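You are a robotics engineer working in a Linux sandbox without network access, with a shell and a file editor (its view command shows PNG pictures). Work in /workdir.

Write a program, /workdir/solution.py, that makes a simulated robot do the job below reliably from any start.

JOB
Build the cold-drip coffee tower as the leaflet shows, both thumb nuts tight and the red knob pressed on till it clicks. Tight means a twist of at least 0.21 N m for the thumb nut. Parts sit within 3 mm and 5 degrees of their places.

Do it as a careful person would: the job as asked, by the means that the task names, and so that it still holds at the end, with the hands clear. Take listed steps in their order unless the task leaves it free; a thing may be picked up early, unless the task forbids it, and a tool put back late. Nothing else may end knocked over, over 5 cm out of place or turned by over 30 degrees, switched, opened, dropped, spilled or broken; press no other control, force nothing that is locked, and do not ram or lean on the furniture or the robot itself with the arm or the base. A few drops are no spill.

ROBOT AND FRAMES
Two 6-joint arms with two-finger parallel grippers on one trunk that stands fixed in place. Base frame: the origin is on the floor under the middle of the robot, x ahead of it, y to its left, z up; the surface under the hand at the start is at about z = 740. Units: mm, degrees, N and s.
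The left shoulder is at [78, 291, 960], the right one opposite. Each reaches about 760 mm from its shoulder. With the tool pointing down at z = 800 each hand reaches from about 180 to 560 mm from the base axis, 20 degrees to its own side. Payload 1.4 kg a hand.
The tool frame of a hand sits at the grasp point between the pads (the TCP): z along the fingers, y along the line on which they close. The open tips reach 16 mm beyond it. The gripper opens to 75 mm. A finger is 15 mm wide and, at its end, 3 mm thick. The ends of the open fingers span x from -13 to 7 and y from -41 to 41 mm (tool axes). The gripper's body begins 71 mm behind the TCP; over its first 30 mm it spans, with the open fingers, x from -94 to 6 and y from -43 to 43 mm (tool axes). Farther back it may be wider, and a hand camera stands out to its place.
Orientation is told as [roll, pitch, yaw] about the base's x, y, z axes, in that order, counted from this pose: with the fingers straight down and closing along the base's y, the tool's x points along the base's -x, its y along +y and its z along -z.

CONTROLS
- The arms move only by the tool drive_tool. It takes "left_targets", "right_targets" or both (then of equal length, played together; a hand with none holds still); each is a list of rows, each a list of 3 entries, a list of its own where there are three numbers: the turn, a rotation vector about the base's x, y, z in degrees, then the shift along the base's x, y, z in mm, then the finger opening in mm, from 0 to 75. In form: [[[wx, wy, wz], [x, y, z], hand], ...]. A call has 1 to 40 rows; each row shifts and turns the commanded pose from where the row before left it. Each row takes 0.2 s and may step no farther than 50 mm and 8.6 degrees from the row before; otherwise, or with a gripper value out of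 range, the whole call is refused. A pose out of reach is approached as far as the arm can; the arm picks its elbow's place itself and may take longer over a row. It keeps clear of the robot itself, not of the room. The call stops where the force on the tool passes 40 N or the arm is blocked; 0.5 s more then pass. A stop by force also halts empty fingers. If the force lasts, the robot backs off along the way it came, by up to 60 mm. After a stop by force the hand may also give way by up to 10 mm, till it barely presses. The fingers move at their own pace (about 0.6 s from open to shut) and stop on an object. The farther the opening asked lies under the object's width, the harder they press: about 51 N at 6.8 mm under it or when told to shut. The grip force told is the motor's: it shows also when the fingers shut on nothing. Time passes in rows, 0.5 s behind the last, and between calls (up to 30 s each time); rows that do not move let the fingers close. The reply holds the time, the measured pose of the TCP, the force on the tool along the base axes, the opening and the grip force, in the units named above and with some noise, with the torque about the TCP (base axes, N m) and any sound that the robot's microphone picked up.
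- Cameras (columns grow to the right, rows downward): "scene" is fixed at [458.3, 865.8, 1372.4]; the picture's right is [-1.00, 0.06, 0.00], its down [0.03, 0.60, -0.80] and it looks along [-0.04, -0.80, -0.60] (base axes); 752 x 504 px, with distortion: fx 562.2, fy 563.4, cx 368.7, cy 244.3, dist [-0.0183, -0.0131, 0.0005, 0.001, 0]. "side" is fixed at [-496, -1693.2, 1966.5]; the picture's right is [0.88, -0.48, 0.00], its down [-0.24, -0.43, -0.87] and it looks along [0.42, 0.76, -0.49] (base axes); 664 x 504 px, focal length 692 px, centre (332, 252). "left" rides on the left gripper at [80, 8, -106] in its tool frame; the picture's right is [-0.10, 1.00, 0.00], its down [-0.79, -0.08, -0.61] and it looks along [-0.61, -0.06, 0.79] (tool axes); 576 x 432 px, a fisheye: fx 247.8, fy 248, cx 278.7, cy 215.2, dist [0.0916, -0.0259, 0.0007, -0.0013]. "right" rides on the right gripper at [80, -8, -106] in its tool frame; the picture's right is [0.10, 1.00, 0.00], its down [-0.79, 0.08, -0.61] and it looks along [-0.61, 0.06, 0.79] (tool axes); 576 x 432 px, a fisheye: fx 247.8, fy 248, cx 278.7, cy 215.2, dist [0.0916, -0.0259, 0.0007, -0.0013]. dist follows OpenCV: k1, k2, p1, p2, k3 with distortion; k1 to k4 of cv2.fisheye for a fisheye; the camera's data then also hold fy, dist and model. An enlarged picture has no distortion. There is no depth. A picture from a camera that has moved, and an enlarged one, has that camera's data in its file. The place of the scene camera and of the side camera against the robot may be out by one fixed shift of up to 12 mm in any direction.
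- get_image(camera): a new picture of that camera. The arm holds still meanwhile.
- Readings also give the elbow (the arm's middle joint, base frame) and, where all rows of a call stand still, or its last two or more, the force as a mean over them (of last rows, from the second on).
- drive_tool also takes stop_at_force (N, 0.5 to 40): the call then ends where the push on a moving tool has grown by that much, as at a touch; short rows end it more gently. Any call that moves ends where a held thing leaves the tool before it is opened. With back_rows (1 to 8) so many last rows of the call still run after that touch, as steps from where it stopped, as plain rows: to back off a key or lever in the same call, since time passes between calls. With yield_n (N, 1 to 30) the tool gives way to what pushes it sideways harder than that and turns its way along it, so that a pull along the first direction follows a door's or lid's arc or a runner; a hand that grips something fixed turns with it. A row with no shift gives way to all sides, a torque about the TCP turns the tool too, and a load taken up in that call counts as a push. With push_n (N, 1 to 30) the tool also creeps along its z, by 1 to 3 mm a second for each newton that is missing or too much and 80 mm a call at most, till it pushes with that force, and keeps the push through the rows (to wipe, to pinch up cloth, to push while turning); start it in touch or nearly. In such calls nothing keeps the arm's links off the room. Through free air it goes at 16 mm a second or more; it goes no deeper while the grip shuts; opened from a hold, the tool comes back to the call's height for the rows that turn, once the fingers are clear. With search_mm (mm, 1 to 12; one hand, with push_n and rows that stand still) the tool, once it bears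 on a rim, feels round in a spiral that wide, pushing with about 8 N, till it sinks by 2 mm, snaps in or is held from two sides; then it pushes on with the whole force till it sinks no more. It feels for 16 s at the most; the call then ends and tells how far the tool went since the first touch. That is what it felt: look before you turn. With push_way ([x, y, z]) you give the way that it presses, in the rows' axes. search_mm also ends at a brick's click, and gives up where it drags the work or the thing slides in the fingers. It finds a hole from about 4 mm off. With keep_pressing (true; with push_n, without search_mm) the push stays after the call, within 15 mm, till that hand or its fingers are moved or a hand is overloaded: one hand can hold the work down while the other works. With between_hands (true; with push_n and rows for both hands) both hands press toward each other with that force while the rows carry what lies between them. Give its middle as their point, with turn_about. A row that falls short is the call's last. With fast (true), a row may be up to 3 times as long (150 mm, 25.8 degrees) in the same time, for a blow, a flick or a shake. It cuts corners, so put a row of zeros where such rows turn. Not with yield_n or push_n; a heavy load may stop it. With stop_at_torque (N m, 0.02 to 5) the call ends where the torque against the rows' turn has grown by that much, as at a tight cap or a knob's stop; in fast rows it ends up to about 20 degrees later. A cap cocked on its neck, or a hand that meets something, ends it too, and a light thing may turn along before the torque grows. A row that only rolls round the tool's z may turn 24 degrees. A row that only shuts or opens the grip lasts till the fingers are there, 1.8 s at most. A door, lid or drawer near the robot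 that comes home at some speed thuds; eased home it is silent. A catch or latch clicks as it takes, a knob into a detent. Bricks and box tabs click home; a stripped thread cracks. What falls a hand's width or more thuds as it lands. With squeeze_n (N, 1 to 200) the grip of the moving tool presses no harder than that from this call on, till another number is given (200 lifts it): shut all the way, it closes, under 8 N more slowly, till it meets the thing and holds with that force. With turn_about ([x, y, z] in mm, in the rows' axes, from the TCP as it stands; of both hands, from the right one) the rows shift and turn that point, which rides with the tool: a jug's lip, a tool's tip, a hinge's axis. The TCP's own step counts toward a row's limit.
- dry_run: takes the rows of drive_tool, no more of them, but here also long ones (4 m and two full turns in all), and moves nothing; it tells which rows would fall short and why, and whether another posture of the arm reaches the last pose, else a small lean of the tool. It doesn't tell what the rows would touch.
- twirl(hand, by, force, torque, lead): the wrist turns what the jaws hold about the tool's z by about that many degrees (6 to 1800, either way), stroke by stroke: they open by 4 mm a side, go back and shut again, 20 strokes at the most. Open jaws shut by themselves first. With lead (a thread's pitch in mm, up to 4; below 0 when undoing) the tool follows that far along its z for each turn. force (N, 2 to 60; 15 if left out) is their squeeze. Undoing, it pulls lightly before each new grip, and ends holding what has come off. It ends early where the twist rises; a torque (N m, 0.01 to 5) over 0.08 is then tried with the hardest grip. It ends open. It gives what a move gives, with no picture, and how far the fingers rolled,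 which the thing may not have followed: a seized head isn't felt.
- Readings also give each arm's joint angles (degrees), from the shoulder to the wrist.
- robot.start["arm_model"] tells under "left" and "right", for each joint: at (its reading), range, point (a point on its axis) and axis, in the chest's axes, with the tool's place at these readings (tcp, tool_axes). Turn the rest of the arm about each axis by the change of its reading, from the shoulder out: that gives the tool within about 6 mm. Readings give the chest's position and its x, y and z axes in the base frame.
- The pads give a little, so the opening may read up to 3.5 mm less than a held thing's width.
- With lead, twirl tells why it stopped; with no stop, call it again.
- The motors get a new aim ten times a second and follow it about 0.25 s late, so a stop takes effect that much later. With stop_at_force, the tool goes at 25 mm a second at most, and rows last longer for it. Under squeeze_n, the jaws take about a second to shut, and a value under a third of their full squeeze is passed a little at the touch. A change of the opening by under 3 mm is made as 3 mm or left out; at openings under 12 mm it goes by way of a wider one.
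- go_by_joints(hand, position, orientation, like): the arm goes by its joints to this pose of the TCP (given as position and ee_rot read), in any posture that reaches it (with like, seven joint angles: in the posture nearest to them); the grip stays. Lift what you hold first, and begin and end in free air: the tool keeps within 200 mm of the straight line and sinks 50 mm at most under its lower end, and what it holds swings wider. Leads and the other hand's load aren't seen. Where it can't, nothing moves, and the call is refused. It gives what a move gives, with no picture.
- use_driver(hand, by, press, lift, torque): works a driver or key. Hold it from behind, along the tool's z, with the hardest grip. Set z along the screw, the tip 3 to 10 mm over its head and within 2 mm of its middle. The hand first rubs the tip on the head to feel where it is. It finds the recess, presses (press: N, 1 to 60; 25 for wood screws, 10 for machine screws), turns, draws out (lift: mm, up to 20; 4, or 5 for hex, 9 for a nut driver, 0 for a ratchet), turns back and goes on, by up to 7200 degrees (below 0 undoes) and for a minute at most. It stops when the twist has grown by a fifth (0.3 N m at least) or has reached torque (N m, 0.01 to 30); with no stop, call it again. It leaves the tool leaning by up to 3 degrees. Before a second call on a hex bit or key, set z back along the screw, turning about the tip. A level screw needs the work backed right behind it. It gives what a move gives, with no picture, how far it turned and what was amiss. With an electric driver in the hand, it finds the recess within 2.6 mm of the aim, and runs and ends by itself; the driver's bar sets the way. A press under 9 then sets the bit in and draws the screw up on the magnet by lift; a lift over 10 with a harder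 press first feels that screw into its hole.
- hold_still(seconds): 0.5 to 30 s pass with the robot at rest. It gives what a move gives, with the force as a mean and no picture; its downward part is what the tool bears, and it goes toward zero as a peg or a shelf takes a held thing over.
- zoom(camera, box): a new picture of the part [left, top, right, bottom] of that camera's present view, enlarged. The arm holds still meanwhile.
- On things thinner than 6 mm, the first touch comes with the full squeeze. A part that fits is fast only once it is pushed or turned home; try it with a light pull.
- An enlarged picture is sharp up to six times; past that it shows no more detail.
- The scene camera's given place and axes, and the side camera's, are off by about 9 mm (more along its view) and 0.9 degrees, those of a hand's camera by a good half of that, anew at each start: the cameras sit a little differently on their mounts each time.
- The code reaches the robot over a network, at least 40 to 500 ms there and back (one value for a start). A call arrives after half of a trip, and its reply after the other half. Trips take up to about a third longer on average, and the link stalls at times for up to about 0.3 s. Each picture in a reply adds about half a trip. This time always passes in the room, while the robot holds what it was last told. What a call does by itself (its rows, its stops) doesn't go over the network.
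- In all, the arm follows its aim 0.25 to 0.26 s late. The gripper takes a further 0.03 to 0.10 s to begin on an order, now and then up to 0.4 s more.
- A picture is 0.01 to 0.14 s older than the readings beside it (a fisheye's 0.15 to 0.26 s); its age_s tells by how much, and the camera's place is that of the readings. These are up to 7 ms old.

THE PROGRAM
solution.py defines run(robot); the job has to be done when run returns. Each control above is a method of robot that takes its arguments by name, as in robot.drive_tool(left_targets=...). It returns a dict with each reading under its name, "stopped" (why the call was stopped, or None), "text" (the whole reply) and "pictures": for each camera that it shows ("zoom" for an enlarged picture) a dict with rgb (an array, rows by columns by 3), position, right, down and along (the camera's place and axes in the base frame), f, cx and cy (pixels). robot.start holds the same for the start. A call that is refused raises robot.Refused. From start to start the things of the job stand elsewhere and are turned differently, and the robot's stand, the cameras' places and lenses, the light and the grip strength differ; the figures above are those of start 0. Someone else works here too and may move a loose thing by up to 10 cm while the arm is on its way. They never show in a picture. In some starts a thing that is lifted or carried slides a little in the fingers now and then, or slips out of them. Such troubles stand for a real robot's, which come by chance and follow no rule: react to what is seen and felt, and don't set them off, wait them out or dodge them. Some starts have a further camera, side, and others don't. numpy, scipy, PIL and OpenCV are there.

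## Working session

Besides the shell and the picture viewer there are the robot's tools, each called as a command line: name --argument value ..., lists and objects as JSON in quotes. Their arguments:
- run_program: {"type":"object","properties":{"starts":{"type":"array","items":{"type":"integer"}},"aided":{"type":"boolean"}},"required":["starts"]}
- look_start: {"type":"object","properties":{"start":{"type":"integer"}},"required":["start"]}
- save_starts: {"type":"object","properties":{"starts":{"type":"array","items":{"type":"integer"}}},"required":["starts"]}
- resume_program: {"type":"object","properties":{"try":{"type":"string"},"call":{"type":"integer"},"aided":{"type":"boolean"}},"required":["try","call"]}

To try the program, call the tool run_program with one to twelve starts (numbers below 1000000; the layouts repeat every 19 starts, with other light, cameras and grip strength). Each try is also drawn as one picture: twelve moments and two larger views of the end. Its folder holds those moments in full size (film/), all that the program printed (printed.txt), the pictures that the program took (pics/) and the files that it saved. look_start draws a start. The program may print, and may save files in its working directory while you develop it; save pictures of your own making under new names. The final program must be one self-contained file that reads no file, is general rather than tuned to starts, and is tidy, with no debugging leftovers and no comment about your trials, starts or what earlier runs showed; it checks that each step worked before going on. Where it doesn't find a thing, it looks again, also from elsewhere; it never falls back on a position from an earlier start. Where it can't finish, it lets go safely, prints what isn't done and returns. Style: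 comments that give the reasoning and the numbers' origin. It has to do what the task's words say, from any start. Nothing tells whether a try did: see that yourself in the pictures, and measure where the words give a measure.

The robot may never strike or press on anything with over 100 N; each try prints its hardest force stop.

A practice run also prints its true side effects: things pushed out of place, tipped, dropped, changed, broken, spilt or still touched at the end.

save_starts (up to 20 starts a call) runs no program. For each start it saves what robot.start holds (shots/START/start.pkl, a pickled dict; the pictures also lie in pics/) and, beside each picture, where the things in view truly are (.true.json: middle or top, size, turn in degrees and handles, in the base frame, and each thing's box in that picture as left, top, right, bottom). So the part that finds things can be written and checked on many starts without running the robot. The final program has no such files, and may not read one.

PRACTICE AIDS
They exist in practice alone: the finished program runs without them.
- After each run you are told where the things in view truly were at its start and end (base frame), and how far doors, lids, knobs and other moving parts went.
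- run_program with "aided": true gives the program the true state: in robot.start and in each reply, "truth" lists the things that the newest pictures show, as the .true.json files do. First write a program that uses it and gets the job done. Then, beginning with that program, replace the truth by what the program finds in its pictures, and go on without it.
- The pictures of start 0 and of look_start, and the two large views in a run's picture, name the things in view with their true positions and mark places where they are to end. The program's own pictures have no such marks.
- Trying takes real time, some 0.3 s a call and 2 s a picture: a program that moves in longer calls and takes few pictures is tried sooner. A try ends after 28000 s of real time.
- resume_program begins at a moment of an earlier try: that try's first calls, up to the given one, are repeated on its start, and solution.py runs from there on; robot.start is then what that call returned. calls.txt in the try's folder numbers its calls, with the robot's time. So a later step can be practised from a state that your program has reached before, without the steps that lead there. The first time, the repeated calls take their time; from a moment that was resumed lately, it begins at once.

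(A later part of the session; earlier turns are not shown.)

```bash
cd /workdir; cat dev/src/70_plan.py; cat dev/src/72_looking.py
```

```text
# ---------------------------------------------------------------------------
# Choosing arm and grip
# ---------------------------------------------------------------------------

class Grip(collections.namedtuple("Grip", "tilt tip pad width offset turn", defaults=((0, 0), None))):
    """A way to hold a standing part between level jaws. The hand leans along with a part that leans.

    The fingertips are tip mm over its foot and the pad point (tool axes) is on its axis, or
    offset from it along and across the heading. A turn ties the heading to the part's own.
    """

    def tool(self, part, heading):
        R = attitude(heading, self.tilt)
        place = rot((0, 0, heading)) @ (*self.offset, 0) - R @ self.pad
        place[2] = self.tip - min(R[2] @ (6, 0, 16), R[2] @ (-5, 0, 16))
        return part @ upright(0, 0, -yaw_of(part), 0) @ pose(place, R)

    def lifted(self, T, height):
        """The tool pose T, so much higher.

        A hand that leans back rises along its fingers, away from the robot; one with slanting jaws along its pads.
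        """
        if self.tilt < 0 and T[2, 2] < -0.8:
            return shifted(T, height * T[:3, 2] / T[2, 2])
        return shifted(T, height * unit((0, 0, 1) - T[:3, 1] * T[2, 1] * (abs(T[2, 1]) > 0.1)))

    def headings(self, part):
        if self.turn is None:
            return np.arange(-135, 136, 15)
        return wrapped(yaw_of(part) + self.turn + np.array([0, 180]))


def grips(tilts, *rest):
    return [Grip(tilt, *rest) for tilt in tilts]


# Grips in order of preference. Tilting the hand lengthens its reach, and the camera under it sets
# the limit. A long spacer needs 65 degrees for the hand to pass beside the rod; at 27 the hand just
# fits between the rods over a shelf; a nut is turned about the upright hand's axis.
TIPS, PADS = (1.5, 0, 12), (-3, 0, 3)       # pad points for flat parts and for tall ones
GRIPS = {
    "long": grips((68, 74), 73, PADS, 18),
    "short": grips((45, 35, 55, 25, 68), 45, PADS, 18),
    "carafe": grips((25, 15), 60, PADS, 56),
    "cup": grips((45, 55, 35), 44, PADS, 56),
    "reservoir": grips((45, 55, 35, 25), 52, PADS, 56),
    "mesh": grips((24, 32), 19, TIPS, 13),
    "disc": grips((35, 42), 8.5, TIPS, 56),
    "collar": grips((30, 40, 15), 8.5, TIPS, 56),
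    "lid": grips((32, 42), 8.5, TIPS, 56),
    "valve": grips((45, 55, 35), 77, (-1, 0, 7), 8),
    "knob": grips((25, 35, 42), 3, TIPS, 24),
    "nut": grips((0,), 4.5, (0, 0, 12), 28),
    "shelf": grips((27,), 2.5, TIPS, 56, (0, 0), 0),
}
# Further grips that only serve to bring a part within reach: flat ones for far parts, and ones that
# lean back for parts close to the robot. A shelf can also be held between its middle hole and one end.
ANY_TILT = (20, 5, 42, 48, -10, -22)
FETCH = {
    "long": grips((50, 35, 20), 73, PADS, 18),
    "carafe": grips((40, 55, 65, 0, -15), 55, PADS, 56),
    "cup": grips((20, 5, 65, -15), 44, PADS, 56),
    "reservoir": grips((10, 65, -15), 52, PADS, 56),
    "mesh": grips((45, 10, 55, -10, -22), 19, TIPS, 13),
    "disc": grips(ANY_TILT, 8.5, TIPS, 56),
    "collar": grips(ANY_TILT, 8.5, TIPS, 56),
    "lid": grips(ANY_TILT, 8.5, TIPS, 56),
    "knob": grips(ANY_TILT, 3, TIPS, 24),
    "nut": grips(ANY_TILT, 4.5, TIPS, 28),
    "shelf": grips(ANY_TILT, 2.5, TIPS, 56, (0, 0), 0) + grips((42,), 2.5, TIPS, 56, (-40, 0), 0)
    + [Grip(tilt, 2.5, TIPS, 62, (0, side * 49), 90) for tilt in ANY_TILT for side in (1, -1)],
}


def usual_grips(body):
    return GRIPS[body.kind] + FETCH.get(body.kind, [])


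def fallen_grips(body):
    """Grips across the waist of a part that lies or stands on its head, with the fingertips 7 mm past its middle."""
    waist, lean = body.shape.waist, body.posture()
    middle = carry(body.shape.resting(lean), (0, 0, waist.middle))[2]
    return grips((*ANY_TILT, 32), max(middle - 7, 1), TIPS, 2 * waist.radius, (0, 0), None if lean == 180 else 0)


Plan = collections.namedtuple("Plan", "score arm grip take give")       # take and give are headings
STANDOFF = 65       # mm along its fingers from which one hand closes in on the other


def gaping(grip):
    """The opening with which to come down over a part: 9 mm a side, where the gripper has as much."""
    return min(OPEN, grip.width + 18)


def stance(room, grip, part, rise, opening, headings=None):
    """The best heading from which to hold a part at this pose and on its way up by rise, with its score.

    Gaps count up to 14 mm. The lowest pose is rated 4 mm up, as the fingertips are meant to come that
    close to what the part stands on. The highest needs 7 mm, as the hand gets there before it has looked.
    Postures near a joint's limit or with a bent wrist count less.
    """
    arm, options = room.arm, []
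    heights = np.linspace(4, rise, int(rise / 35) + 2)
    for heading in headings or grip.headings(part):
        poses = [grip.lifted(grip.tool(part, heading), height) for height in heights]
        angles = np.array([arm.solve(T) for T in (poses[0], poses[-1])])
        leeway = min(map(arm.leeway, angles))
        if leeway > 2:
            ease = -30 / leeway - np.abs(angles[:, 4]).max() / 25 - np.abs(angles[:, 5]).max() / 90
            options.append((ease, heading, poses))
    best = (-np.inf, None)
    for ease, heading, poses in sorted(options, key=lambda option: -option[0]):
        if ease + 14 < best[0]:
            break
        gaps = []
        for T in poses:
            gaps.append(min(room.clearance(T, opening), 14))
            if gaps[-1] < (7 if T is poses[-1] else 0.5):
                break
        else:
            best = max(best, (ease + (np.mean(gaps) + min(gaps)) / 2, heading))
    return best


def lift_of(body, grip):
    """How far over its grip the hand waits, and lifts the part: the fingertips clear its top by 25 mm."""
    if body.fallen():       # the fingertips go some 7 mm past its middle
        return (body.middle() - body.footing()[:3, 3])[2] + 32
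    return max(body.shape.height - grip.tip, 10) + 25


class Planner:
    """Rates the ways to take one part from pose to pose, with the other arm thought out of the way."""

    def __init__(self, cell, body):
        self.cell, self.body, self.known = cell, body, {}
        self.rooms = [Room(arm, [body], alone=True) for arm in cell.arms]

    def stance(self, room, grip, part, rise):
        key = (room.arm.side, grip, part.tobytes(), rise)
            opening = grip.width + 6 if rise else gaping(grip)
            self.known[key] = stance(room, grip, part, rise or lift_of(self.body, grip), opening)

    def best(self, start, goal, rise=None):
        """The best plan, or None. A rise is given for a place on the tower, and limits the grips."""
        plans, choice = [], GRIPS[self.body.kind] if rise else usual_grips(self.body)
        for room, (rank, grip) in itertools.product(self.rooms, enumerate(choice)):
            taking, take = self.stance(room, grip, start, None)
            if take is not None:
                giving, give = self.stance(room, grip, goal, rise)
                if give is not None:
                    crossing = max(0, -room.arm.sign * start[1, 3], -room.arm.sign * goal[1, 3]) / 100
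                    plans.append(Plan(taking + giving - 0.3 * rank - crossing, room.arm, grip, take, give))
        return max(plans, key=lambda plan: plan.score, default=None)


def second_holds(grip, in_hand, body):
    """How the other hand can take a part that is held so: as score, grip and its tool pose in the part's axes."""
    holds, own = [], hand_balls(grip.width, 6)
    for (rank, other), spin in itertools.product(enumerate(usual_grips(body)), range(0, 360, 15)):
        hold = other.tool(np.eye(4), spin)
        T, gaps = in_hand @ hold, [8]
        # The other hand comes in open, and this one leaves open, each along its own fingers.
        for coming, leaving in ((0, 0), (12, 0), (30, 0), (0, 1), (0, 12), (0, 30)):
            between_hands = inverse(T @ pose((0, 0, -coming))) @ pose((0, 0, -leaving))
            balls = carry_balls(between_hands, hand_balls(grip.width + 8, 6) if leaving else own)
            gaps.append(hand_gap(other.width if leaving else gaping(other), balls))
            if gaps[-1] < 2:
                break
        else:
            holds.append((min(gaps) - 0.2 * rank, other, hold))
    return sorted(holds, key=lambda each: -each[0])[:25]


def meeting(giver):
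    """A low place over free ground for both hands to meet: the giver's tool pose, the taker's grip and its hold."""
    cell, body, taker = giver.cell, giver.held, giver.cell.other(giver)
    holds, options = second_holds(giver.grip, body.relative(), body), []
    # Only about one in 200 of these places, headings, tilts and rolls suits both arms.
    draws = cell.chance.uniform((340, -250, 850, -120, 0, -120), (570, 250, 1080, 15, 115, 120), (3000, 6))
    for x, y, z, heading, tilt, roll in draws:
        T = pose((x, y, z), attitude(giver.sign * heading, tilt) @ rot((0, 0, roll)))
        leeway = giver.leeway(giver.solve(T))
        if leeway > 10 and tower_gap(cell.site, T[:2, 3]) > 40:
            for score, grip, hold in holds:
                least = min(leeway, taker.leeway(taker.chain.angles(T @ body.relative() @ hold)[0]))
                if least > 12:
                    options.append((score - 60 / least - z / 60, T, grip, hold))
    for _, T, grip, hold in sorted(options, key=lambda option: -option[0]):
        taking = T @ body.relative() @ hold
        rooms = [Room(arm, [body], alone=True) for arm in (giver, taker)]
        rooms[0].balls = np.vstack([rooms[0].balls, taker.chain.balls(taker.chain.angles(taking)[0])])
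        if all(room.rate([at, at @ pose((0, 0, -STANDOFF))]) > 15 for room, at in zip(rooms, (T, taking))):
            return T, grip, hold
    raise Trouble(f"the hands find no way to pass the {body.kind}")


def tower_gap(site, points):
    """How far points of the table lie outside the ground that the tower and the low hands round it need."""
    return slab_distance((190, 150), site, points + (20, 0))


def free_spots(cell, body, near, avoid):
    """Poses on the top with room for the body and the fingers round it, roomy ones by the point near first.

    None is on the tower's ground, or within 20 mm of the base at a pose in avoid.
    """
    grid = np.stack(np.meshgrid(np.arange(240, 581, 20.0), np.arange(-460, 461, 20.0)), axis=-1).reshape(-1, 2)
    others = [other for other in cell.things()
              if other is not body and other.parent is None and other.kind != "leaflet"]
    spots = []
    for yaw in (90, 60, 120, 30, 150, 0) if body.shape.slab else (0,):
        points = grid[:, None] + carry(upright(0, 0, yaw), body.shape.balls[:, :3])[:, :2]
        room = np.min([other.distance(points).min(axis=1) for other in others], axis=0)
        free = (room > 14) & (tower_gap(cell.site, points) > 10).all(axis=1) & cell.on_top(points, 20).all(axis=1)
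        for T in avoid:
            free &= (slab_distance(SHAPES["base"].slab, T, points) > 20).all(axis=1)
        cost = np.linalg.norm((grid - near) / (1, 1.5), axis=1) - 3 * np.minimum(room, 45)
        spots += [(cost[i], upright(*grid[i], yaw)) for i in np.flatnonzero(free)]
    return [T for _, T in sorted(spots, key=lambda spot: spot[0])]


def fetch_plan(planner, avoid, finish):
    """A plan and a goal to bring the body to a free spot; finish, if given, has to find a plan from there."""
    start, rated = planner.body.pose(), []
    near = (420, 0 if finish else np.clip(start[1, 3], -200, 200))
    for order, goal in enumerate(free_spots(planner.cell, planner.body, near, avoid)[:300]):
        onward = finish(goal) if finish else Plan(0, *[None] * 4)
        plan = onward and planner.best(start, goal)
        if plan:
            rated.append((plan.score + onward.score - 0.1 * order, plan, goal))
            if len(rated) == 8:
                break
    return max(rated, key=lambda each: each[0], default=(0, None, None))[1:]


def base_way(cell):
    """Poses that take the base to its site, turning it early or late so as to meet the fewest parts.

    Returns them, and the parts that have to give way first.
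    """
    start, options = cell.bodies["base"].pose(), []
    turn = wrapped(yaw_of(cell.site) - yaw_of(start), 180)
    share = np.linspace(0, 1, int(max(gap(start, cell.site)[0] / 8, abs(turn) / 3)) + 2)
    for first, last in ((0, 1), (0.4, 1), (0, 0.6), (0.8, 1)):
        way = [upright(*(start + s * (cell.site - start))[:2, 3],
                       yaw_of(start) + turn * np.clip((s - first) / (last - first), 0, 1)) for s in share]
        cost, parts = 0, []
        for body in cell.things():
            if body.parent is None and body.kind != "base":
                points = carry(body.pose(), np.linspace((0, -210, 0), (0, 210, 0)) if body.kind == "leaflet"
                               else body.shape.balls[:, :3])[:, :2]
                gaps = [slab_distance(SHAPES["base"].slab, T, points).min() for T in way]
                shortfall = min(14, gaps[0] - 1) - min(gaps)
                if body.kind in ("leaflet", "rack"):
                    cost += max(shortfall, 0)
                elif shortfall > 0 or tower_gap(cell.site, points).min() <= 0:
                    cost, parts = cost + 1, parts + [body]
        options.append((cost, way, parts))
    return min(options, key=lambda option: option[0])[1:]


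def rod_holds(cell, way):
    """Per arm, the tool poses that hold one of the base's rods all along its way, or None.

    The base is too heavy for one hand and would swivel in it. The rods are held above its centre
    of gravity, and they turn between the pads, so each hand may keep to its own best heading.
    """
    base, options = cell.bodies["base"], []
    checks = [*range(0, len(way) - 1, 4), len(way) - 1]
    for arm in cell.arms:
        x = ROD * arm.sign * np.sign(way[-1][1, 0])
        rods, room = [T @ pose((x, 0, 0)) for T in way], Room(arm, [base], alone=True)
        others, rated = room.balls, []
        for tilt, first, last in itertools.product((60, 45, 75), (0, -25, 25), (0, -20, 20)):
            poses = [Grip(tilt, 180, PADS, 8).tool(rod, arm.bearing(rod[:3, 3]) + bend)
                     for rod, bend in zip(rods, np.linspace(first, last, len(rods)))]
            gaps = [25]
            for i in checks:
                balls = base.balls(way[i])
                room.balls = np.vstack([others, balls[np.abs(base.shape.balls[:, 0] - x) > 1]])
                gaps.append(room.rate([poses[i]], 30))
                if gaps[-1] < 5:
                    break
            else:
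                rated.append((min(gaps) - (abs(first) + abs(last) + abs(tilt - 60)) / 10, poses))
        options.append(sorted(rated, key=lambda each: -each[0]))
    left, right = cell.arms
    for (_, lefts), (_, rights) in sorted(itertools.product(*options), key=lambda pair: -pair[0][0] - pair[1][0]):
        if all(ball_gap(left.balls(lefts[i], 30), right.balls(rights[i], 30)) > 5 for i in checks):
            return {left: lefts, right: rights}
    return None
# ---------------------------------------------------------------------------
# Getting about, and looking
# ---------------------------------------------------------------------------

def park(arm):
    """Take the arm high up on its own side."""
    for margin in (18, 8):
        for x, y, z in ((290, 400, 1040), (260, 450, 1050), (380, 420, 1060), (300, 300, 1100)):
            place = np.array([x, arm.sign * y, z])
            T = pose(place, attitude(arm.bearing(place), 30))
            if gap(arm.pose(), T)[0] < 30 or (Room(arm).rate([T]) > 15 and arm.cell.travel(arm, T, margin)):
                return


def bring(arm, T, *later):
    """Take the arm to T, slowly if the way is narrow. The other arm makes way for that, and for the later poses."""
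    other = arm.cell.other(arm)
    if min(ball_gap(arm.balls(each), other.balls()) for each in (T, *later)) < 15:
        park(other)
    if not arm.cell.travel(arm, T):
        park(other)
        if not any(arm.cell.travel(arm, T, margin) for margin in (18, 10, 5)):
            raise Trouble(f"the {arm.side} arm finds no way")


def watch(arm, points, busy=(), first=None, distances=(210, 280, 360), dips=(12, 28, 45), blocked=1):
    """Take the arm to where its camera has a clear view of the points. Returns whether it got there.

    The other hand will pass through the busy poses. A camera tells little along its line of sight,
    so if a first one looks from a given place, this one should look across that line. At most the
    share blocked of the points may be hidden.
    """
    cell, target = arm.cell, points.mean(axis=0)
    worker, room = cell.other(arm), Room(arm)
    room.balls = np.vstack([room.balls] + [worker.balls(T) for T in busy])
    poses = [arm.vantage(target, arm.bearing(target) + turn, dip, distance)
             for turn in range(-60, 61, 15) for dip in dips for distance in distances]
    here, options = arm.pose(), []
    for T in [here] * bool(busy) + poses:
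        camera = T @ arm.camera.relative()
        eye, angles = camera[:3, 3], arm.solve(T)
        # The fingers fill the view from 30 degrees off the tool's z on.
        local = (target - eye) @ T[:3, :3]
        if arm.leeway(angles) > 6 and -0.5 < local[0] / local[2] < 0.1 and abs(local[1]) < 0.4 * local[2]:
            along = 1 if first is None else unit((target - first)[:2]) @ unit((target - eye)[:2])
            score = 5 * np.sqrt(1.001 - along ** 2) - np.linalg.norm(target - eye) / 70 - abs(angles[4]) / 60
            hidden = cell.hidden(points, eye, arm, planned=True).mean()
            options += [(score - 10 * hidden + 0.7 * (T is here), T)] * bool(hidden <= blocked)
    options = (T for _, T in sorted(options, key=lambda option: -option[0]) if room.clearance(T) > 14)
    options = list(itertools.islice(options, 4))
    return any(T is here or cell.travel(arm, T, margin) for margin in (18, 9) for T in options)


def look(cell, points, **ranges):
    """An enlarged view of the points by the nearer hand, or else by the other; None if neither gets one."""
    for arm in sorted(cell.arms, key=lambda arm: -arm.sign * points[:, 1].mean()):
        park(cell.other(arm))
        if watch(arm, points, blocked=0.6, **ranges):
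            return cell.closeup(arm, points)
    return None


def confirm(arm, body, doubt=3):
    """Measure afresh a thing that the hand is close to. Returns False if it is not about there."""
    doubts = [functools.partial(body.root().doubt, shift, shift / 2) for shift in (doubt, 10)]
    return arm.cell.remeasure(arm.cell.closeup(arm, body.bounds(15)), body, doubts, 0.55)


def measure_held(view, body, doubt):
    """Measure a held part. Carrying lets it slide in the fingers by some millimetres and degrees at times."""
    doubts = [functools.partial(body.doubt_grip, shift, 1.5 * shift) for shift in (doubt, 5, 10)]
    return body.parent.cell.remeasure(view, body, doubts, 0.42)


def grounds(cell, body, view, centre, reach, pitch):
    """A grid of the points round the centre on which the body could rest in sight: on the top, or on a slab."""
    line = np.arange(-reach, reach + 1, pitch)
    grid = centre[:2] + np.stack(np.meshgrid(line, line), axis=-1).reshape(-1, 2)
    others = [other for other in cell.things() if other is not body and other.kind != "leaflet"]
    free = np.all([other.distance(grid) > 0 for other in others if not other.shape.slab], axis=0)
    free &= cell.on_top(grid, -5)
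    if body.kind != "leaflet":      # nothing gets on or behind the leaflet, whose pictures pass for many things
        ahead, aside = ((grid - cell.bodies["leaflet"].pose()[:2, 3]) @ cell.bodies["leaflet"].pose()[:2, :2]).T
        free &= (ahead < 5) | (np.abs(aside) > 210)
    layers = [(free & (other.distance(grid) == 0), other.pose()[2, 3] + other.shape.slab[2])
              for other in others if other.shape.slab]
    layers.append((free & ~np.any([mask for mask, _ in layers], axis=0), TABLE))
    points = np.vstack([np.pad(grid[mask], ((0, 0), (0, 1)), constant_values=z) for mask, z in layers])
    camera, tops = view.camera.pose(), points + (0, 0, min(body.shape.height, 2 * body.shape.radius) - 1)
    shown = view.lens.shows(carry(inverse(camera), points), 12)
    return points[shown & ~cell.hidden(tops, camera[:3, 3], view.camera.parent, body)]


def blank_known(cell, view):
    """Wipe from the view the edges within 4 mm of those of the known things, which could pass for a lost one."""
    for body in cell.things():
        T = inverse(view.camera.pose()) @ body.pose()
        points = body.shape.edges(inverse(T)[:3, 3], 3)[0]
        if body.kind == "leaflet":      # its foot and the frame printed along it
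            points = np.vstack([np.linspace((x, -210, 0), (x, 210, 0), 140) for x in (-3, 3, 9)])
        points = carry(T, points)
        for point in points[view.lens.shows(points)]:
            radius = int(4 * view.lens.focal[0] / np.linalg.norm(point))
            cv2.circle(view.field, view.lens.pixels(point).astype(int), radius, (0, 0), -1)


def sightings(cell, body, view, centre, reach, pitch, slanted=False):
    """For each way in which the body can rest, its two likeliest poses near the centre: as score and pose, best first.

    The score is the agreement of its edges with the picture's, times the likeness of its colour.
    """
    shape = body.shape
    back, wood, places = inverse(view.camera.pose()), wood_tint(view), grounds(cell, body, view, centre, reach, pitch)
    if wood is None or len(places) == 0:
        return []
    origins, tints = carry(back, places).astype(np.float32)[:, None], tint(view.image()) - wood
    blur = 0.7 * pitch * view.lens.focal[0] / np.linalg.norm(carry(back, centre))

    def drawn(T, points):
        return view.lens.pixels(origins + (carry(T, points) @ back[:3, :3].T).astype(np.float32))

    def rate(T):
        seen = back @ shifted(T, (*centre[:2], TABLE))
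        _, rings, colour, spread = LYING_CARAFE if body.kind == "carafe" and 45 < lean_of(T) < 135 else SIGNS[body.kind]
        marks = np.vstack([ring(*each, count=8) for each in rings])
        points, ways = shape.shown(T).edges(inverse(seen)[:3, 3], 3 + shape.extent / 10)
        scores = np.maximum(view.agreement(drawn(T, points), view.draw(seen, points, ways)[1], blur), 0).mean(axis=1)
        # Light falls differently on a fallen part, so its colour may stray farther than the signs allow.
        scores *= likeness(sample(tints, drawn(T, marks)).mean(axis=1), colour, 1.5 * np.array(spread))
        if body.kind == "valve":        # only its black tip tells which way round it lies
            foot, top = sample(tints, drawn(T, [(0, 0, 6), (0, 0, 92)]))[..., 0].T
            scores *= 1 + np.clip(top - foot, -0.3, 0.3)
        return scores

    found = []
    for lean, spin in shape.slants if slanted else [(lean, 0) for lean in shape.leans]:
        span = 180 if (shape.slab or body.kind in ("long", "short")) and not slanted else 360
        yaws = np.arange(0, span, min(100 * pitch / shape.extent, 15)) if lean % 180 or shape.slab else (0,)
        poses = [upright(0, 0, yaw, 0) @ shape.resting(lean, spin) for yaw in yaws]
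        scores = np.array([rate(T) for T in poses])
        for _ in range(2):
            turn, place = np.unravel_index(scores.argmax(), scores.shape)
            found.append((scores[turn, place], shifted(poses[turn], places[place])))
            # From one side, a part on a slab looks much like one on the top behind it, so each level gets its turn.
            scores[:, np.linalg.norm((places - places[place]) * (1, 1, 5), axis=1) < 30] = 0
    return sorted(found, key=lambda each: -each[0])


def slanting(body):
    return min(abs(lean - lean_of(body.pose())) for lean in body.shape.leans) > 0.5


def suppose(body, T, shift):
    """Put the body at a sighting, with doubts that reach half way to the next lean that was tried."""
    body.put(None, T, np.zeros(6))
    body.doubt(shift, *((2 * shift, 3, 6) if slanting(body) else
                        (2 * shift, 1.5, 4) if body.fallen() else (shift, 0.3, 0.3)))


def examine(cell, body, T):
    """Look at a sighting from close by and from two sides, and put the body there if it fits both views."""
    suppose(body, T, 3)
    centre, points, views, poses, eye = body.middle(), body.bounds(25), [], [], None
    others = [other for other in cell.things() if other is not body and other.kind != "leaflet"]
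    propped = body.name in STEPS and any(other.distance(centre[:2]) < body.shape.extent for other in others)
    for _ in range(2):
        view = look(cell, points, first=eye, distances=(230, 280, 340), dips=(32, 45))
        if view:
            eye = view.camera.pose()[:3, 3]
            found = sightings(cell, body, view, centre, 30, 1.5)
            found += sightings(cell, body, view, centre, 30, 2.5, slanted=True)[:5] if propped else []
            poses += [T for score, T in found if score > 0.12]
            views.append(view)
    checkpoint(cell, 'examine', (body, views, centre))  # dev
    poses = [T for T in poses if all(gap(other.pose(), T)[0] > 16 for other in others if other.kind == body.kind)]

    def rating(T):
        """Of two poses that both fit, the one that explains more edges is the true one. A slant is freer to fit."""
        suppose(body, T, 2.5)
        fits = [cell.compare(view, body) for view in views]
        log('examine', body.name, T[:3, 3], round(lean_of(T)), [fit and (round(fit.quality, 2), fit.count, round(fit.share, 1), round(fit.surprise, 1)) for fit in fits])
        if not all(fit and fit.share > 0.4 and fit.surprise < 4 for fit in fits):
            return 0
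        count = sum(fit.count for fit in fits)
        quality = sum(fit.count * fit.quality for fit in fits) / count - 0.06 * slanting(body)
        return count * (quality - 0.5) * (quality > 0.6)

    reads = {arm: arm.read for arm in cell.arms}
    best, T = max(((rating(T), T) for T in poses), key=lambda each: each[0], default=(0, T))
    suppose(body, T, 2.5)
    seen = best > 0 and all(cell.measure(view, body, least=0.55) for view in views)
    cell.recall(reads)
    if not seen:
        body.lose()
    return seen


def seek(cell, body):
    """Look for a lost thing round its last known place, from two sides, and then all over the top.

    Clear sightings are examined at once, and faint ones when nothing better has turned up.
    """
    last, pending, tried = body.pose()[:2, 3], [], []
    spots = [np.array([x, y]) for x in (290, 480, 650) for y in (-490, -300, -100, 100, 300, 490)]
    spots = sorted((spot for spot in spots if cell.on_top(spot, -90)), key=lambda spot: np.linalg.norm(spot - last))
    for count, spot in enumerate([last, last, *spots]):
        centre = np.r_[spot, TABLE + body.shape.height / 2]
        view = look(cell, ring(140, 0) + centre, distances=(330, 400), dips=(45, 55) if count % 2 else (60, 70))
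        checkpoint(cell, 'seek', (body, view, centre))  # dev
        if view:
            blank_known(cell, view)
            pending = sorted(pending + sightings(cell, body, view, centre, 130, 3), key=lambda each: -each[0])
        least = 0.12 if count in (1, len(spots) + 1) else 0.22
        for score, T in pending[:4 * (count + 1)]:
            middle = carry(T, (0, 0, body.shape.height / 2))
            if score > least and all(np.linalg.norm((middle - place)[:2]) > 22 for place in tried):
                log('sighting', body.name, T[:3, 3], round(lean_of(T)), round(score, 2))
                tried.append(middle)
                if examine(cell, body, T):
                    log('found', body.name, body.middle(), round(lean_of(body.pose())))
                    return
    raise Trouble(f"the {body.kind} is not to be found")
```

```bash
cd /workdir; cat dev/src/75_hands.py
```

```text
# ---------------------------------------------------------------------------
# Taking and setting down
# ---------------------------------------------------------------------------

SQUEEZE = 40    # N; ample for parts of 100 g at most
HARDEST = 200   # lifts the limit on the squeeze
GUARD = 14      # N; a careful move ends at this push, which is just over the joints' friction


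def grasp(arm, body, grip, hold, way):
    """Close in on a part and grip it. hold is the tool's pose in the part's axes, and way leads there from the hand."""
    def off(distance):
        return shifted(body.pose() @ hold, -distance * unit(way))

    def give_up(reason):
        arm.jaws(gaping(grip))
        arm.trust()
        arm.go(start)
        if not isinstance(body.parent, Arm):
            body.lose()
        raise Trouble(reason)

    start, planned = arm.pose(), body.pose()
    arm.jaws(gaping(grip))
    if not confirm(arm, body):
        give_up(f"the {body.kind} is not where it was")
    if gap(planned, body.pose())[0] > 20:
        raise Trouble(f"the {body.kind} has been moved")
    arm.settle(off(np.linalg.norm(way)), within=3)
    arm.trust()
    if arm.go(off(8), stop_at_force=GUARD)["stopped"] or not confirm(arm, body, 1) or gap(arm.pose(), off(8))[0] > 20:
        give_up(f"the fingers did not get round the {body.kind}")
    arm.settle(off(8))
    for _ in range(3):
        miss = off(0)[:3, 3] - arm.pose()[:3, 3]
        log('take miss', miss)
        if np.linalg.norm(miss) < 1.2:
            break
        arm.nudge(miss)
    slip = twist_between(arm.pose(), off(0))
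    arm.grip = grip
    arm.jaws(0, squeeze_n=SQUEEZE)
    log('closed', arm.width, slip)
    if not arm.holds():
        give_up(f"the fingers did not close well on the {body.kind}")
    # The jaws centre the part and square it, so only the error in the plane of the pads remains.
    arm.held = body
    body.put(arm, nudged(np.eye(4), slip * (1, 0, 1, 0, 1, 0)) @ inverse(hold), [0.25, 0.25, 0.25, 0.4, 0.4, 0.4])
    body.doubt_grip(1, 1.5)


def take(arm, body, grip, heading, footing=None):
    """Grip a part from above and lift it clear. A grip that is meant for a fallen part goes by a footing."""
    T, lift = grip.tool(body.pose() if footing is None else footing, heading), lift_of(body, grip)
    hold = inverse(body.pose()) @ T
    bring(arm, grip.lifted(T, lift), T)
    grasp(arm, body, grip, hold, (T - grip.lifted(T, lift))[:3, 3])
    arm.trust()
    arm.go(grip.lifted(arm.pose(), lift), step=10)


def check_grip(arm):
    """Measure how the carried part now lies in the fingers."""
    if not measure_held(arm.cell.closeup(arm, arm.held.bounds(15)), arm.held, 3):
        raise Trouble(f"the {arm.held.kind} is not as it should be in the fingers")


def release(arm, parent, rest, sigma, rise):
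    """Open by a little, leave the part at this rest, and lift the hand off the way it came down."""
    body, arm.held = arm.held, None
    arm.jaws(min(OPEN, arm.grip.width + (4 if body.kind == "carafe" else 7)))      # the rods leave little room
    body.put(parent, rest, sigma)
    arm.trust()
    arm.go(arm.grip.lifted(arm.pose(), rise), step=10, rest=0)


def set_down(arm, goal, heading):
    """Stand the held part on the table."""
    body, lift = arm.held, lift_of(arm.held, arm.grip)

    def over(height):
        return arm.grip.lifted(arm.placing(goal, heading), height)

    bring(arm, over(lift), over(0))
    measure_held(arm.cell.closeup(arm, body.bounds(15)), body, 3)
    arm.settle(over(lift), within=3)
    arm.trust()
    if not arm.go(over(8), step=12, stop_at_force=GUARD)["stopped"]:
        arm.settle(over(8))
        arm.nudge((0, 0, -11), stop_at_force=6)
    log('set down at', body.pose()[:3, 3], lean_of(body.pose()))
    T = body.pose()
    release(arm, None, upright(*T[:2, 3], yaw_of(T)), ON_TABLE * 2, lift)
    if not confirm(arm, body):
        body.lose()
        raise Trouble(f"the {body.kind} does not stand where it was put")


def put_aside(arm):
    """Stand the held part on a free spot, where it can be gripped afresh."""
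    body, grip = arm.held, arm.grip
    room = Room(arm, [body], alone=True)
    for goal in free_spots(arm.cell, body, (420, arm.sign * 120), ()):
        heading = stance(room, grip, goal, lift_of(body, grip), gaping(grip))[1]
        if heading is not None:
            return set_down(arm, goal, heading)
    raise Trouble(f"there is no room to put the {body.kind} down")


def hand_over(giver):
    """Pass the held part to the other hand, which takes it by a usual grip."""
    cell, body, taker = giver.cell, giver.held, giver.cell.other(giver)
    T, grip, hold = meeting(giver)
    log('meeting', T[:3, 3], giver.solve(T), grip, taker.solve(T @ body.relative() @ hold))
    bring(giver, T)
    check_grip(giver)
    taker.jaws(gaping(grip))
    taking = body.pose() @ hold
    if not any(cell.travel(taker, taking @ pose((0, 0, -STANDOFF)), margin) for margin in (18, 8)):
        raise Trouble(f"the {taker.side} arm finds no way")
    grasp(taker, body, grip, hold, STANDOFF * taking[:3, 2])
    giver.held = None
    giver.jaws(min(OPEN, giver.grip.width + 8))
    giver.trust()
    giver.go(giver.pose() @ pose((0, 0, -STANDOFF)), step=8)
    check_grip(taker)


def pick_up(cell, body):
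    """Stand a fallen part up by a usual grip, or take it as it lies, so that the other hand can get such a grip.

    Where something is in the way, it is tried nearer to its ends and from a little aside.
    """
    if relocate(cell, body):
        return
    T, waist = body.pose(), body.shape.waist
    for roll, share in itertools.product((0, 18, -18), (0, 0.25, -0.25)):
        options, along = [], share * (waist.z1 - waist.z0)
        footing = nudged(T, (0, 0, along, 0, 0, roll)) @ inverse(T) @ body.footing()
        for arm, grip in itertools.product(cell.arms, fallen_grips(body)):
            room = Room(arm, [body], alone=True)
            for heading in grip.headings(footing):
                score, _ = stance(room, grip, footing, lift_of(body, grip), gaping(grip), [heading])
                options += [(score, arm, grip, heading)] * bool(np.isfinite(score))
        for _, arm, grip, heading in sorted(options, key=lambda option: -option[0])[:8]:
            if second_holds(grip, inverse(grip.tool(footing, heading)) @ T, body):
                log('pick up', body.name, arm.side, grip, heading, roll, share)
                return take(arm, body, grip, heading, footing)
    make_room(cell, body)


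def relocate(cell, body, avoid=(), finish=None):
    """Move a part to a free spot. Returns False if there is no way to."""
    plan, goal = fetch_plan(Planner(cell, body), avoid, finish)
    if plan is None:
        return False
    log('relocate', body.name, body.pose()[:2, 3], goal[:2, 3], yaw_of(goal), plan.score, plan.arm.side, plan[2:])
    take(plan.arm, body, plan.grip, plan.take)
    set_down(plan.arm, goal, plan.give)
    return True


def make_room(cell, body):
    """For a part that no hand can get at: move a loose one from beside it, the nearest that can be moved."""
    points = body.balls()[:, :2]
    loose = [other for other in cell.things() if other.name in STEPS and other.kind != "valve"
             and other is not body and other not in cell.tower() and not other.fallen()]
    gaps = {other: other.distance(points).min() for other in loose}
    around = [upright(*body.middle()[:2], yaw) for yaw in (0, 60, 120)]     # keeps 100 mm round it free
    if not any(relocate(cell, other, around) for other in sorted(loose, key=gaps.get) if gaps[other] < 70):
        raise Trouble(f"the {body.kind} is out of reach")


# ---------------------------------------------------------------------------
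# Bringing the base to its site
# ---------------------------------------------------------------------------

def at_site(cell):
    T = cell.bodies["base"].pose()
    return (np.abs(T[:2, 3] - cell.site[:2, 3]) < 12).all() and abs(wrapped(yaw_of(T) - yaw_of(cell.site), 180)) < 6


def skim(cell, holds):
    """Carry the gripped base along these tool poses, 6 mm over the top so that it cannot fall, and stand it down.

    Its weight bends the soft wrists, which would swing the slab by up to 30 mm. So the aims lead
    by what the readings show to be missing, till the top takes the weight again.
    """
    ways, leads = {}, {arm: 0 for arm in cell.arms}
    for arm, poses in holds.items():
        arm.trust()
        offset = arm.angles - arm.solve(poses[0])       # how the grip differs from the plan; it fades on the way
        ways[arm] = np.array([arm.solve(raised(T, 6)) for T in poses]) + np.linspace(offset, 0, len(poses))
    for _ in range(4):
        cell.drive({arm: between(arm.aim, arm.chain.tool(way[0] + leads[arm]), 5, 3) for arm, way in ways.items()})
        leads = {arm: leads[arm] + way[0] - arm.angles for arm, way in ways.items()}
        log('lead', [(twist_between(arm.chain.tool(way[0]), arm.read), arm.force) for arm, way in ways.items()])
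    cell.drive({arm: [arm.chain.tool(angles + leads[arm]) for angles in way] for arm, way in ways.items()})
    log('carried', leads.values(), [twist_between(arm.chain.tool(way[-1]), arm.read) for arm, way in ways.items()])
    cell.drive({arm: arm.line(poses[-1], 3) for arm, poses in holds.items()})
    log('stood', [twist_between(poses[-1], arm.pose()) for arm, poses in holds.items()])


def move_base(cell):
    """Clear the base's way, take it by both rods and carry it to its site."""
    base = cell.bodies["base"]
    while (found := base_way(cell))[1]:
        way, parts = found
        if not any(relocate(cell, body, way) for body in sorted(parts, key=lambda body: -body.shape.height)):
            make_room(cell, parts[0])
    holds = rod_holds(cell, found[0])
    if holds is None:
        raise Trouble("the base is out of reach")

    def both(poses, **options):
        for arm in cell.arms:
            arm.trust()
        return cell.drive({arm: [arm.chain.tool(arm.solve(T)) for T in poses(arm)] for arm in cell.arms}, **options)

    def behind(T):
        """30 mm back from the rod, level."""
        return shifted(T, -30 * unit(T[:3, 2] * (1, 1, 0)))

    def confirm_base(doubt):
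        if not any([confirm(arm, base, doubt) for arm in cell.arms]):
            base.lose()
            raise Trouble("the base is not where it was")

    planned = base.pose()
    for arm in cell.arms:
        arm.opening = 34
        bring(arm, behind(holds[arm][0]))
    confirm_base(3)
    if gap(planned, base.pose())[0] > 15:
        raise Trouble("the base has been moved")
    change = base.pose() @ inverse(planned)
    for _ in range(2):
        both(lambda arm: between(arm.pose(), change @ holds[arm][0], 10, 6))
    for arm in cell.arms:
        cell.measure(cell.closeup(arm, carry(arm.pose(), ring(40, 0))), base)
    change = base.pose() @ inverse(planned)
    for arm in cell.arms:
        arm.settle(change @ holds[arm][0])
        arm.opening = 0
    cell.drive({arm: [arm.aim] for arm in cell.arms}, rest=6, squeeze_n=20)
    log('rods', [arm.width for arm in cell.arms])
    if all(3 < arm.width < 11 for arm in cell.arms):
        skim(cell, holds)
        rods = [carry(arm.pose(), PADS)[:2] for arm in cell.arms]
        x, y = rods[0] - rods[1]
        log('moved', rods, [arm.width for arm in cell.arms])
        base.put(None, upright(*np.mean(rods, axis=0), np.degrees(np.arctan2(y, x))), ON_TABLE * (4, 4, 1, 1, 1, 3))
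    for arm in cell.arms:
        arm.opening = 34
    cell.drive({arm: [arm.aim] for arm in cell.arms})
    both(lambda arm: between(arm.pose(), behind(arm.pose()), 10, 6))
    confirm_base(1)
    if not at_site(cell):
        raise Trouble("the base is not at its site")
```

```bash
cd /workdir; sed -n 1,290p dev/src/80_tower.py
```

```text
# ---------------------------------------------------------------------------
# Putting parts on the tower. The fits leave half a millimetre and the chamfers
# catch one more, so each entry is steered by both hands' cameras.
# ---------------------------------------------------------------------------

def measure_tower(cell, view, but=None):
    """Fit the tower as one piece. A poor fit may be the camera's fault, or the tower may have been shoved."""
    if view is None:
        return False
    base = cell.bodies["base"]
    parts = [body for body in cell.tower() if body.kind not in ("base", "mesh") and body is not but]
    shifts = ((base, 0), (view.camera.parent, 4), (base, 4), (base, 15))
    return cell.remeasure(view, base, [functools.partial(who.doubt, mm, mm / 2) for who, mm in shifts], 0.5, parts)


class Fitting:
    """The held part on its way down through its gates."""

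    DRIVEN = False      # whether the part needs more than its weight to go home
    ENTERED = 4         # mm under a gate at which the part is surely in; a rod's tip tapers over 3

    def __init__(self, arm, heading):
        self.arm, self.cell, self.body, self.heading = arm, arm.cell, arm.held, heading
        self.step, self.base = STEPS[self.body.name], arm.cell.bodies["base"]
        self.support = self.cell.bodies[self.step.gates[0][0]]
        self.waiting = self.tool(self.step.gates[0][1] + 20)

    def withdraw(self):
        """Lift the hand straight up, to where it waited over the first gate."""
        arm = self.arm
        arm.trust()
        arm.go(raised(arm.pose(), max(self.waiting[2, 3] - arm.pose()[2, 3], 0)), step=10, stop_at_force=GUARD)

    def axis(self, height):
        """The point, at this height over the table, on the axis of what the part is to go on or in."""
        foot = STEPS[self.support.name].foot if self.support is not self.base else 0
        return carry(self.support.pose(), (self.step.x, 0, height - foot))

    def place(self, height):
        """The part's pose with its foot at this height on the axis."""
        return pose(self.axis(height), self.base.pose()[:3, :3])

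    def tool(self, height):
        return self.arm.placing(self.place(height), self.heading)

    def foot(self):
        return self.body.pose()[:3, 3]

    def height(self):
        return (self.foot() - self.axis(0))[2]

    def frame(self, gate, wide=True):
        """Points round the gate and the part over it. A wide frame takes in both rods, as one alone is ambiguous."""
        radius, top = max(self.body.shape.radius + 8, 35), min(self.body.shape.height + 10, 70)
        rods = carry(self.base.pose(), rectangle(-ROD - 10, ROD + 10, -5, 5, min(gate, ROD_TOP) - 25))
        return np.vstack([ring(radius, z) + self.axis(gate) for z in (-25, 5, top)] + [rods] * wide)

    def inspect(self, gate, doubt=0.7):
        """Measure the part against the tower with both cameras."""
        self.base.doubt(0.6, 0.4)
        seen = False
        for arm in (self.cell.other(self.arm), self.arm):
            view = self.cell.closeup(arm, np.vstack([self.frame(gate, arm is not self.arm), self.body.bounds(5)]))
            if measure_tower(self.cell, view):
                if self.support is not self.base:
                    self.cell.measure(view, self.support, most=4)
                seen |= measure_held(view, self.body, 0 if seen else doubt)
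        log('inspect', self.foot() - self.axis(gate), 'lean', round(lean_of(self.body.pose()), 1), 'yaw', wrapped(yaw_of(self.body.pose()) - yaw_of(self.base.pose()), 180).round(1))
        if not seen:
            raise Trouble(f"the {self.body.kind} is not as it should be in the fingers")

    def centre(self, target):
        """Bring the foot to this point. Each small move ends a little off by chance, so it may take a few."""
        for _ in range(5):
            miss = target - self.foot()
            if np.linalg.norm(miss * (1, 1, 0.3)) < 0.5:
                return
            self.arm.nudge(miss * 0.8, self.foot())
            log('centre', self.foot() - target)

    def square(self, gate):
        """Bring the part upright just over the gate, as the cameras see it. A degree moves a shelf's holes by 1 mm."""
        limit = 0.5 if self.body.shape.slab else 1.3
        for count in range(3):
            distance, angle = gap(self.arm.pose(), self.tool(gate + 4))
            if distance < 4 and angle < limit + 0.3 * count:
                break
            self.arm.settle(self.tool(gate + 4), within=min(limit, 1), tries=2)
            self.inspect(gate)

    def enter(self, gate):
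        """Take the foot through a gate. A part that lands on the rim is lifted again, never forced.

        The fits may err the same way each time, so further tries sway ever wider on their way down.
        A shelf has to find two holes at once, so it is also turned to and fro.
        """
        arm, enough = self.arm, min(self.ENTERED, max(2.2, gate - self.step.foot - 2))
        for count in range(8):
            if self.has_slid():
                raise Trouble(f"the {self.body.kind} has slid in the fingers")
            self.square(gate)
            self.centre(self.axis(gate + 2))
            way = self.axis(gate - enough - 3) - self.foot()
            if count or self.body.shape.slab:
                arm.wriggle(way, self.foot(), min(1.5 + 0.3 * count, 3), 3.5 * bool(self.body.shape.slab))
            else:
                arm.nudge(way, self.foot(), stop_at_force=GUARD)
            log('down', self.foot() - self.axis(gate), self.arm.force)
            self.inspect(gate)
            depth = gate - self.height()
            if depth > enough and np.linalg.norm(self.foot() - self.axis(gate - depth)) < 4:
                return
            arm.nudge((0, 0, enough + 7), self.foot())
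            self.inspect(gate)
        raise Trouble(f"the {self.body.kind} does not go in")

    def lower(self, height):
        """Go on down what guides the part, to this height.

        It has to be upright before it gets deep, or it jams. A jam bends the soft wrist and tips the tower
        well before the force shows it. So the hand goes down in stages, and back again if it lags in one.
        """
        arm = self.arm
        for _ in range(3):
            arm.trust()
            levels = np.linspace(self.height(), height, int(abs(self.height() - height) / 5) + 2)[1:]
            path = [arm.chain.tool(arm.solve(self.tool(level))) for level in levels]
            path[:1] = between(arm.aim, path[0], 5, 1.5)
            for first in range(0, len(path), 3):
                start = arm.aim
                stopped = self.cell.drive({arm: path[first:first + 3]}, stop_at_force=GUARD)["stopped"]
                log('lowering', self.foot() - self.axis(0), (arm.read - arm.aim)[:3, 3], arm.force)
                if (stopped or (arm.read - arm.aim)[2, 3] > 7) and self.height() > height + 2.5:
                    self.cell.drive({arm: between(arm.aim, start, 5, 6)})
                    raise Trouble(f"the {self.body.kind} sticks on its way down")
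            if self.height() < height + 2.5:
                return

    def busy(self):
        """Poses that the working hand will pass through."""
        return [self.tool(height) for height in np.linspace(self.step.foot, self.step.gates[0][1] + 40, 4)]

    def post(self, gate, busy):
        """Send the other hand to watch the gate, or else out of the way."""
        other = self.cell.other(self.arm)
        if not watch(other, self.frame(gate, False), busy, self.arm.camera.pose()[:3, 3]):
            log('no observer')
            park(other)

    def pass_gates(self):
        for count, (name, gate) in enumerate(self.step.gates):
            if count:
                self.lower(gate + 6)
            self.support = self.cell.bodies[name]
            self.post(gate, self.busy())
            self.inspect(gate, 2 if count else 4)
            self.enter(gate)

    def has_slid(self):
        """Whether the part has slid so far in the fingers that the hand lacks the room or the reach to bring it home.

        Each press on a rim turns it by a degree. The valve rod cannot be put down, but has ample room round it.
        """
        arm, heights = self.arm, np.linspace(self.step.foot + 4, self.step.gates[0][1] + 12, 8)
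        poses, planned = [self.tool(z) for z in heights], [arm.grip.tool(self.place(z), self.heading) for z in heights]
        room = Room(arm, [self.body], alone=True)
        spare, meant = (min(room.clearance(T, arm.grip.width + 6) for T in each) for each in (poses, planned))
        stuck = spare < min(meant - 3, 0.5) or min(arm.leeway(arm.solve(T)) for T in poses) < 0
        log('slid?', np.round(gap(poses[0], planned[0]), 1), round(spare, 1), round(meant, 1), stuck)
        return self.body.kind != "valve" and (stuck or max(gap(poses[0], planned[0])) > 12)

    def seat(self):
        """Lower the part till it rests."""
        self.lower(self.step.foot + 2)
        for _ in range(3):
            self.arm.nudge(self.axis(self.step.foot - 2) - self.foot(), self.foot(), stop_at_force=6)
            log('seated', self.foot() - self.axis(self.step.foot), self.arm.force)
            if self.height() < self.step.foot + 0.7:
                break

    def rest(self):
        """The part's place on its support."""
        return inverse(self.support.pose()) @ pose(self.axis(self.step.foot), self.support.pose()[:3, :3])

    def let_go(self):
        rise = max(self.step.gates[0][1] + 12 - self.step.foot, lift_of(self.body, self.arm.grip))
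        self.base.doubt(0.5, 0.3)
        release(self.arm, self.support, self.rest(), np.full(6, 0.3), rise)

    def find(self):
        """Measure the loose part at its place with an open mind, if need be from a second side.

        It counts as lost if it is not about there.
        """
        cell, body, other, eye = self.cell, self.body, self.cell.other(self.arm), None
        self.base.doubt(0.6, 0.4)
        for _ in range(2):
            body.put(self.support, self.rest(), [1.5, 1.5, 3, 3, 3, 1])
            watch(other, body.bounds(5), [self.arm.pose()], eye)
            seen, eye = False, other.camera.pose()[:3, 3]
            for arm in (other, self.arm):
                view = cell.closeup(arm, np.vstack([self.frame(self.step.foot, arm is other), body.bounds(5)]))
                seen |= measure_tower(cell, view, but=body) and cell.measure(view, body, least=0.5) > 0
            log('check', seen, twist_between(self.rest(), body.relative()), np.sqrt(np.diag(cell.belief.cov)[body.slot]))
            if seen and self.height() > self.step.foot - 3:     # a lower fit has taken the support for the part
                return True
        body.lose()
        return False

    def in_place(self):
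        """The task's 3 mm and 5 degrees. What it sits in centres the part, so only height and lean can be wrong."""
        return self.height() < self.step.foot + 3 and lean_of(self.body.pose()) < 5

    def done(self):
        return self.find() and self.in_place()

    def regrip(self):
        """Take hold of the part again where it sits on the tower."""
        arm, body = self.arm, self.body
        T, lift = arm.grip.tool(self.place(self.height()), self.heading), lift_of(body, arm.grip)
        arm.jaws(gaping(arm.grip))
        arm.trust()
        arm.go(raised(T, lift), step=10, stop_at_force=GUARD)
        grasp(arm, body, arm.grip, inverse(body.pose()) @ T, (0, 0, -lift))

    def complete(self):
        """Finish the step, with the part held over its first gate or already on the tower."""
        if self.arm.held:
            self.pass_gates()
        elif self.DRIVEN or not self.in_place():
            self.regrip()
        if self.arm.held:
            self.seat()
            self.let_go()
            if not self.done():
                raise Trouble(f"the {self.body.kind} does not sit in its place")
        # A seated part has less play than its measurement has error, and that error would bias all later fits.
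        self.body.put(self.support, self.rest(), [0.4, 0.4, 0.3, 0.4, 0.4, 0.4])


class Screwing(Fitting):
    """A thumb nut. The strokes are the program's own, as only it knows where the tool's axis truly is."""

    DRIVEN = True
    ENTERED = 2.5
    LEAD = 1.25 / 360   # mm per degree of the M8 thread
    START = 219.5       # the nut drops to this height before its thread takes
    FREE = 1950         # degrees that it surely turns freely, of the 2150 from there to the shelf
    TIGHT = 0.26        # N m; the task's 0.21 and 0.05 for the error of the readings. From 0.3 on the tower may spin.

    def __init__(self, arm, heading):
        super().__init__(arm, heading)
        room = Room(arm, [self.body], alone=True)

        def possible(heading):
            T = self.hand(heading, self.START)
            return arm.leeway(arm.solve(T)) > 1.2 and abs(arm.solve(T)[5]) < 110 and room.clearance(T, 38) > 2

        # A stroke runs clockwise seen from above, over 150 degrees at the most.
        first = last = heading
        for _ in range(30):
            first += 5 * (first - last < 150 and possible(first + 5))
            last -= 5 * (first - last < 150 and possible(last - 5))
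        self.first, self.span = first, max(first - last, 30)
        self.turned, self.drag, self.twists = 0, [0.03], [0, 0]
        log('stroke', first, last)

    def hand(self, heading, height):
        return self.arm.grip.tool(pose(self.axis(height)), heading)

    def sweep(self, start, end, press=0.0, rest=3):
        """Turn the hand about the rod between two points of the stroke. Returns whether nothing stopped it."""
        arm, turns = self.arm, np.linspace(start, end, int(abs(end - start) / 7.5) + 2)
        path = [arm.chain.tool(arm.solve(self.hand(self.first - turn, self.height() - press))) for turn in turns]
        reply = self.cell.drive({arm: between(arm.aim, path[0], 5, 6) + path[1:]}, rest)
        log('sweep', start, end, arm.force, arm.twist, arm.width)
        return not reply["stopped"]

    def go_back(self, end, turned):
        """Open at this point of the stroke, having turned so far; return to its beginning and measure the nut."""
        arm, cell = self.arm, self.cell
        height = max(min(self.height(), self.START) - turned * self.LEAD, self.step.foot)
        self.turned += turned
        arm.held = None
        arm.jaws(38)
        self.body.put(self.base, pose((self.step.x, 0, height)), [0.2, 0.2, 0.5, 0.3, 0.3, 0.1])
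        arm.trust()
        self.sweep(end, 0)
        self.base.doubt(0.6, 0.4)
        for each in (cell.other(arm), arm):
```

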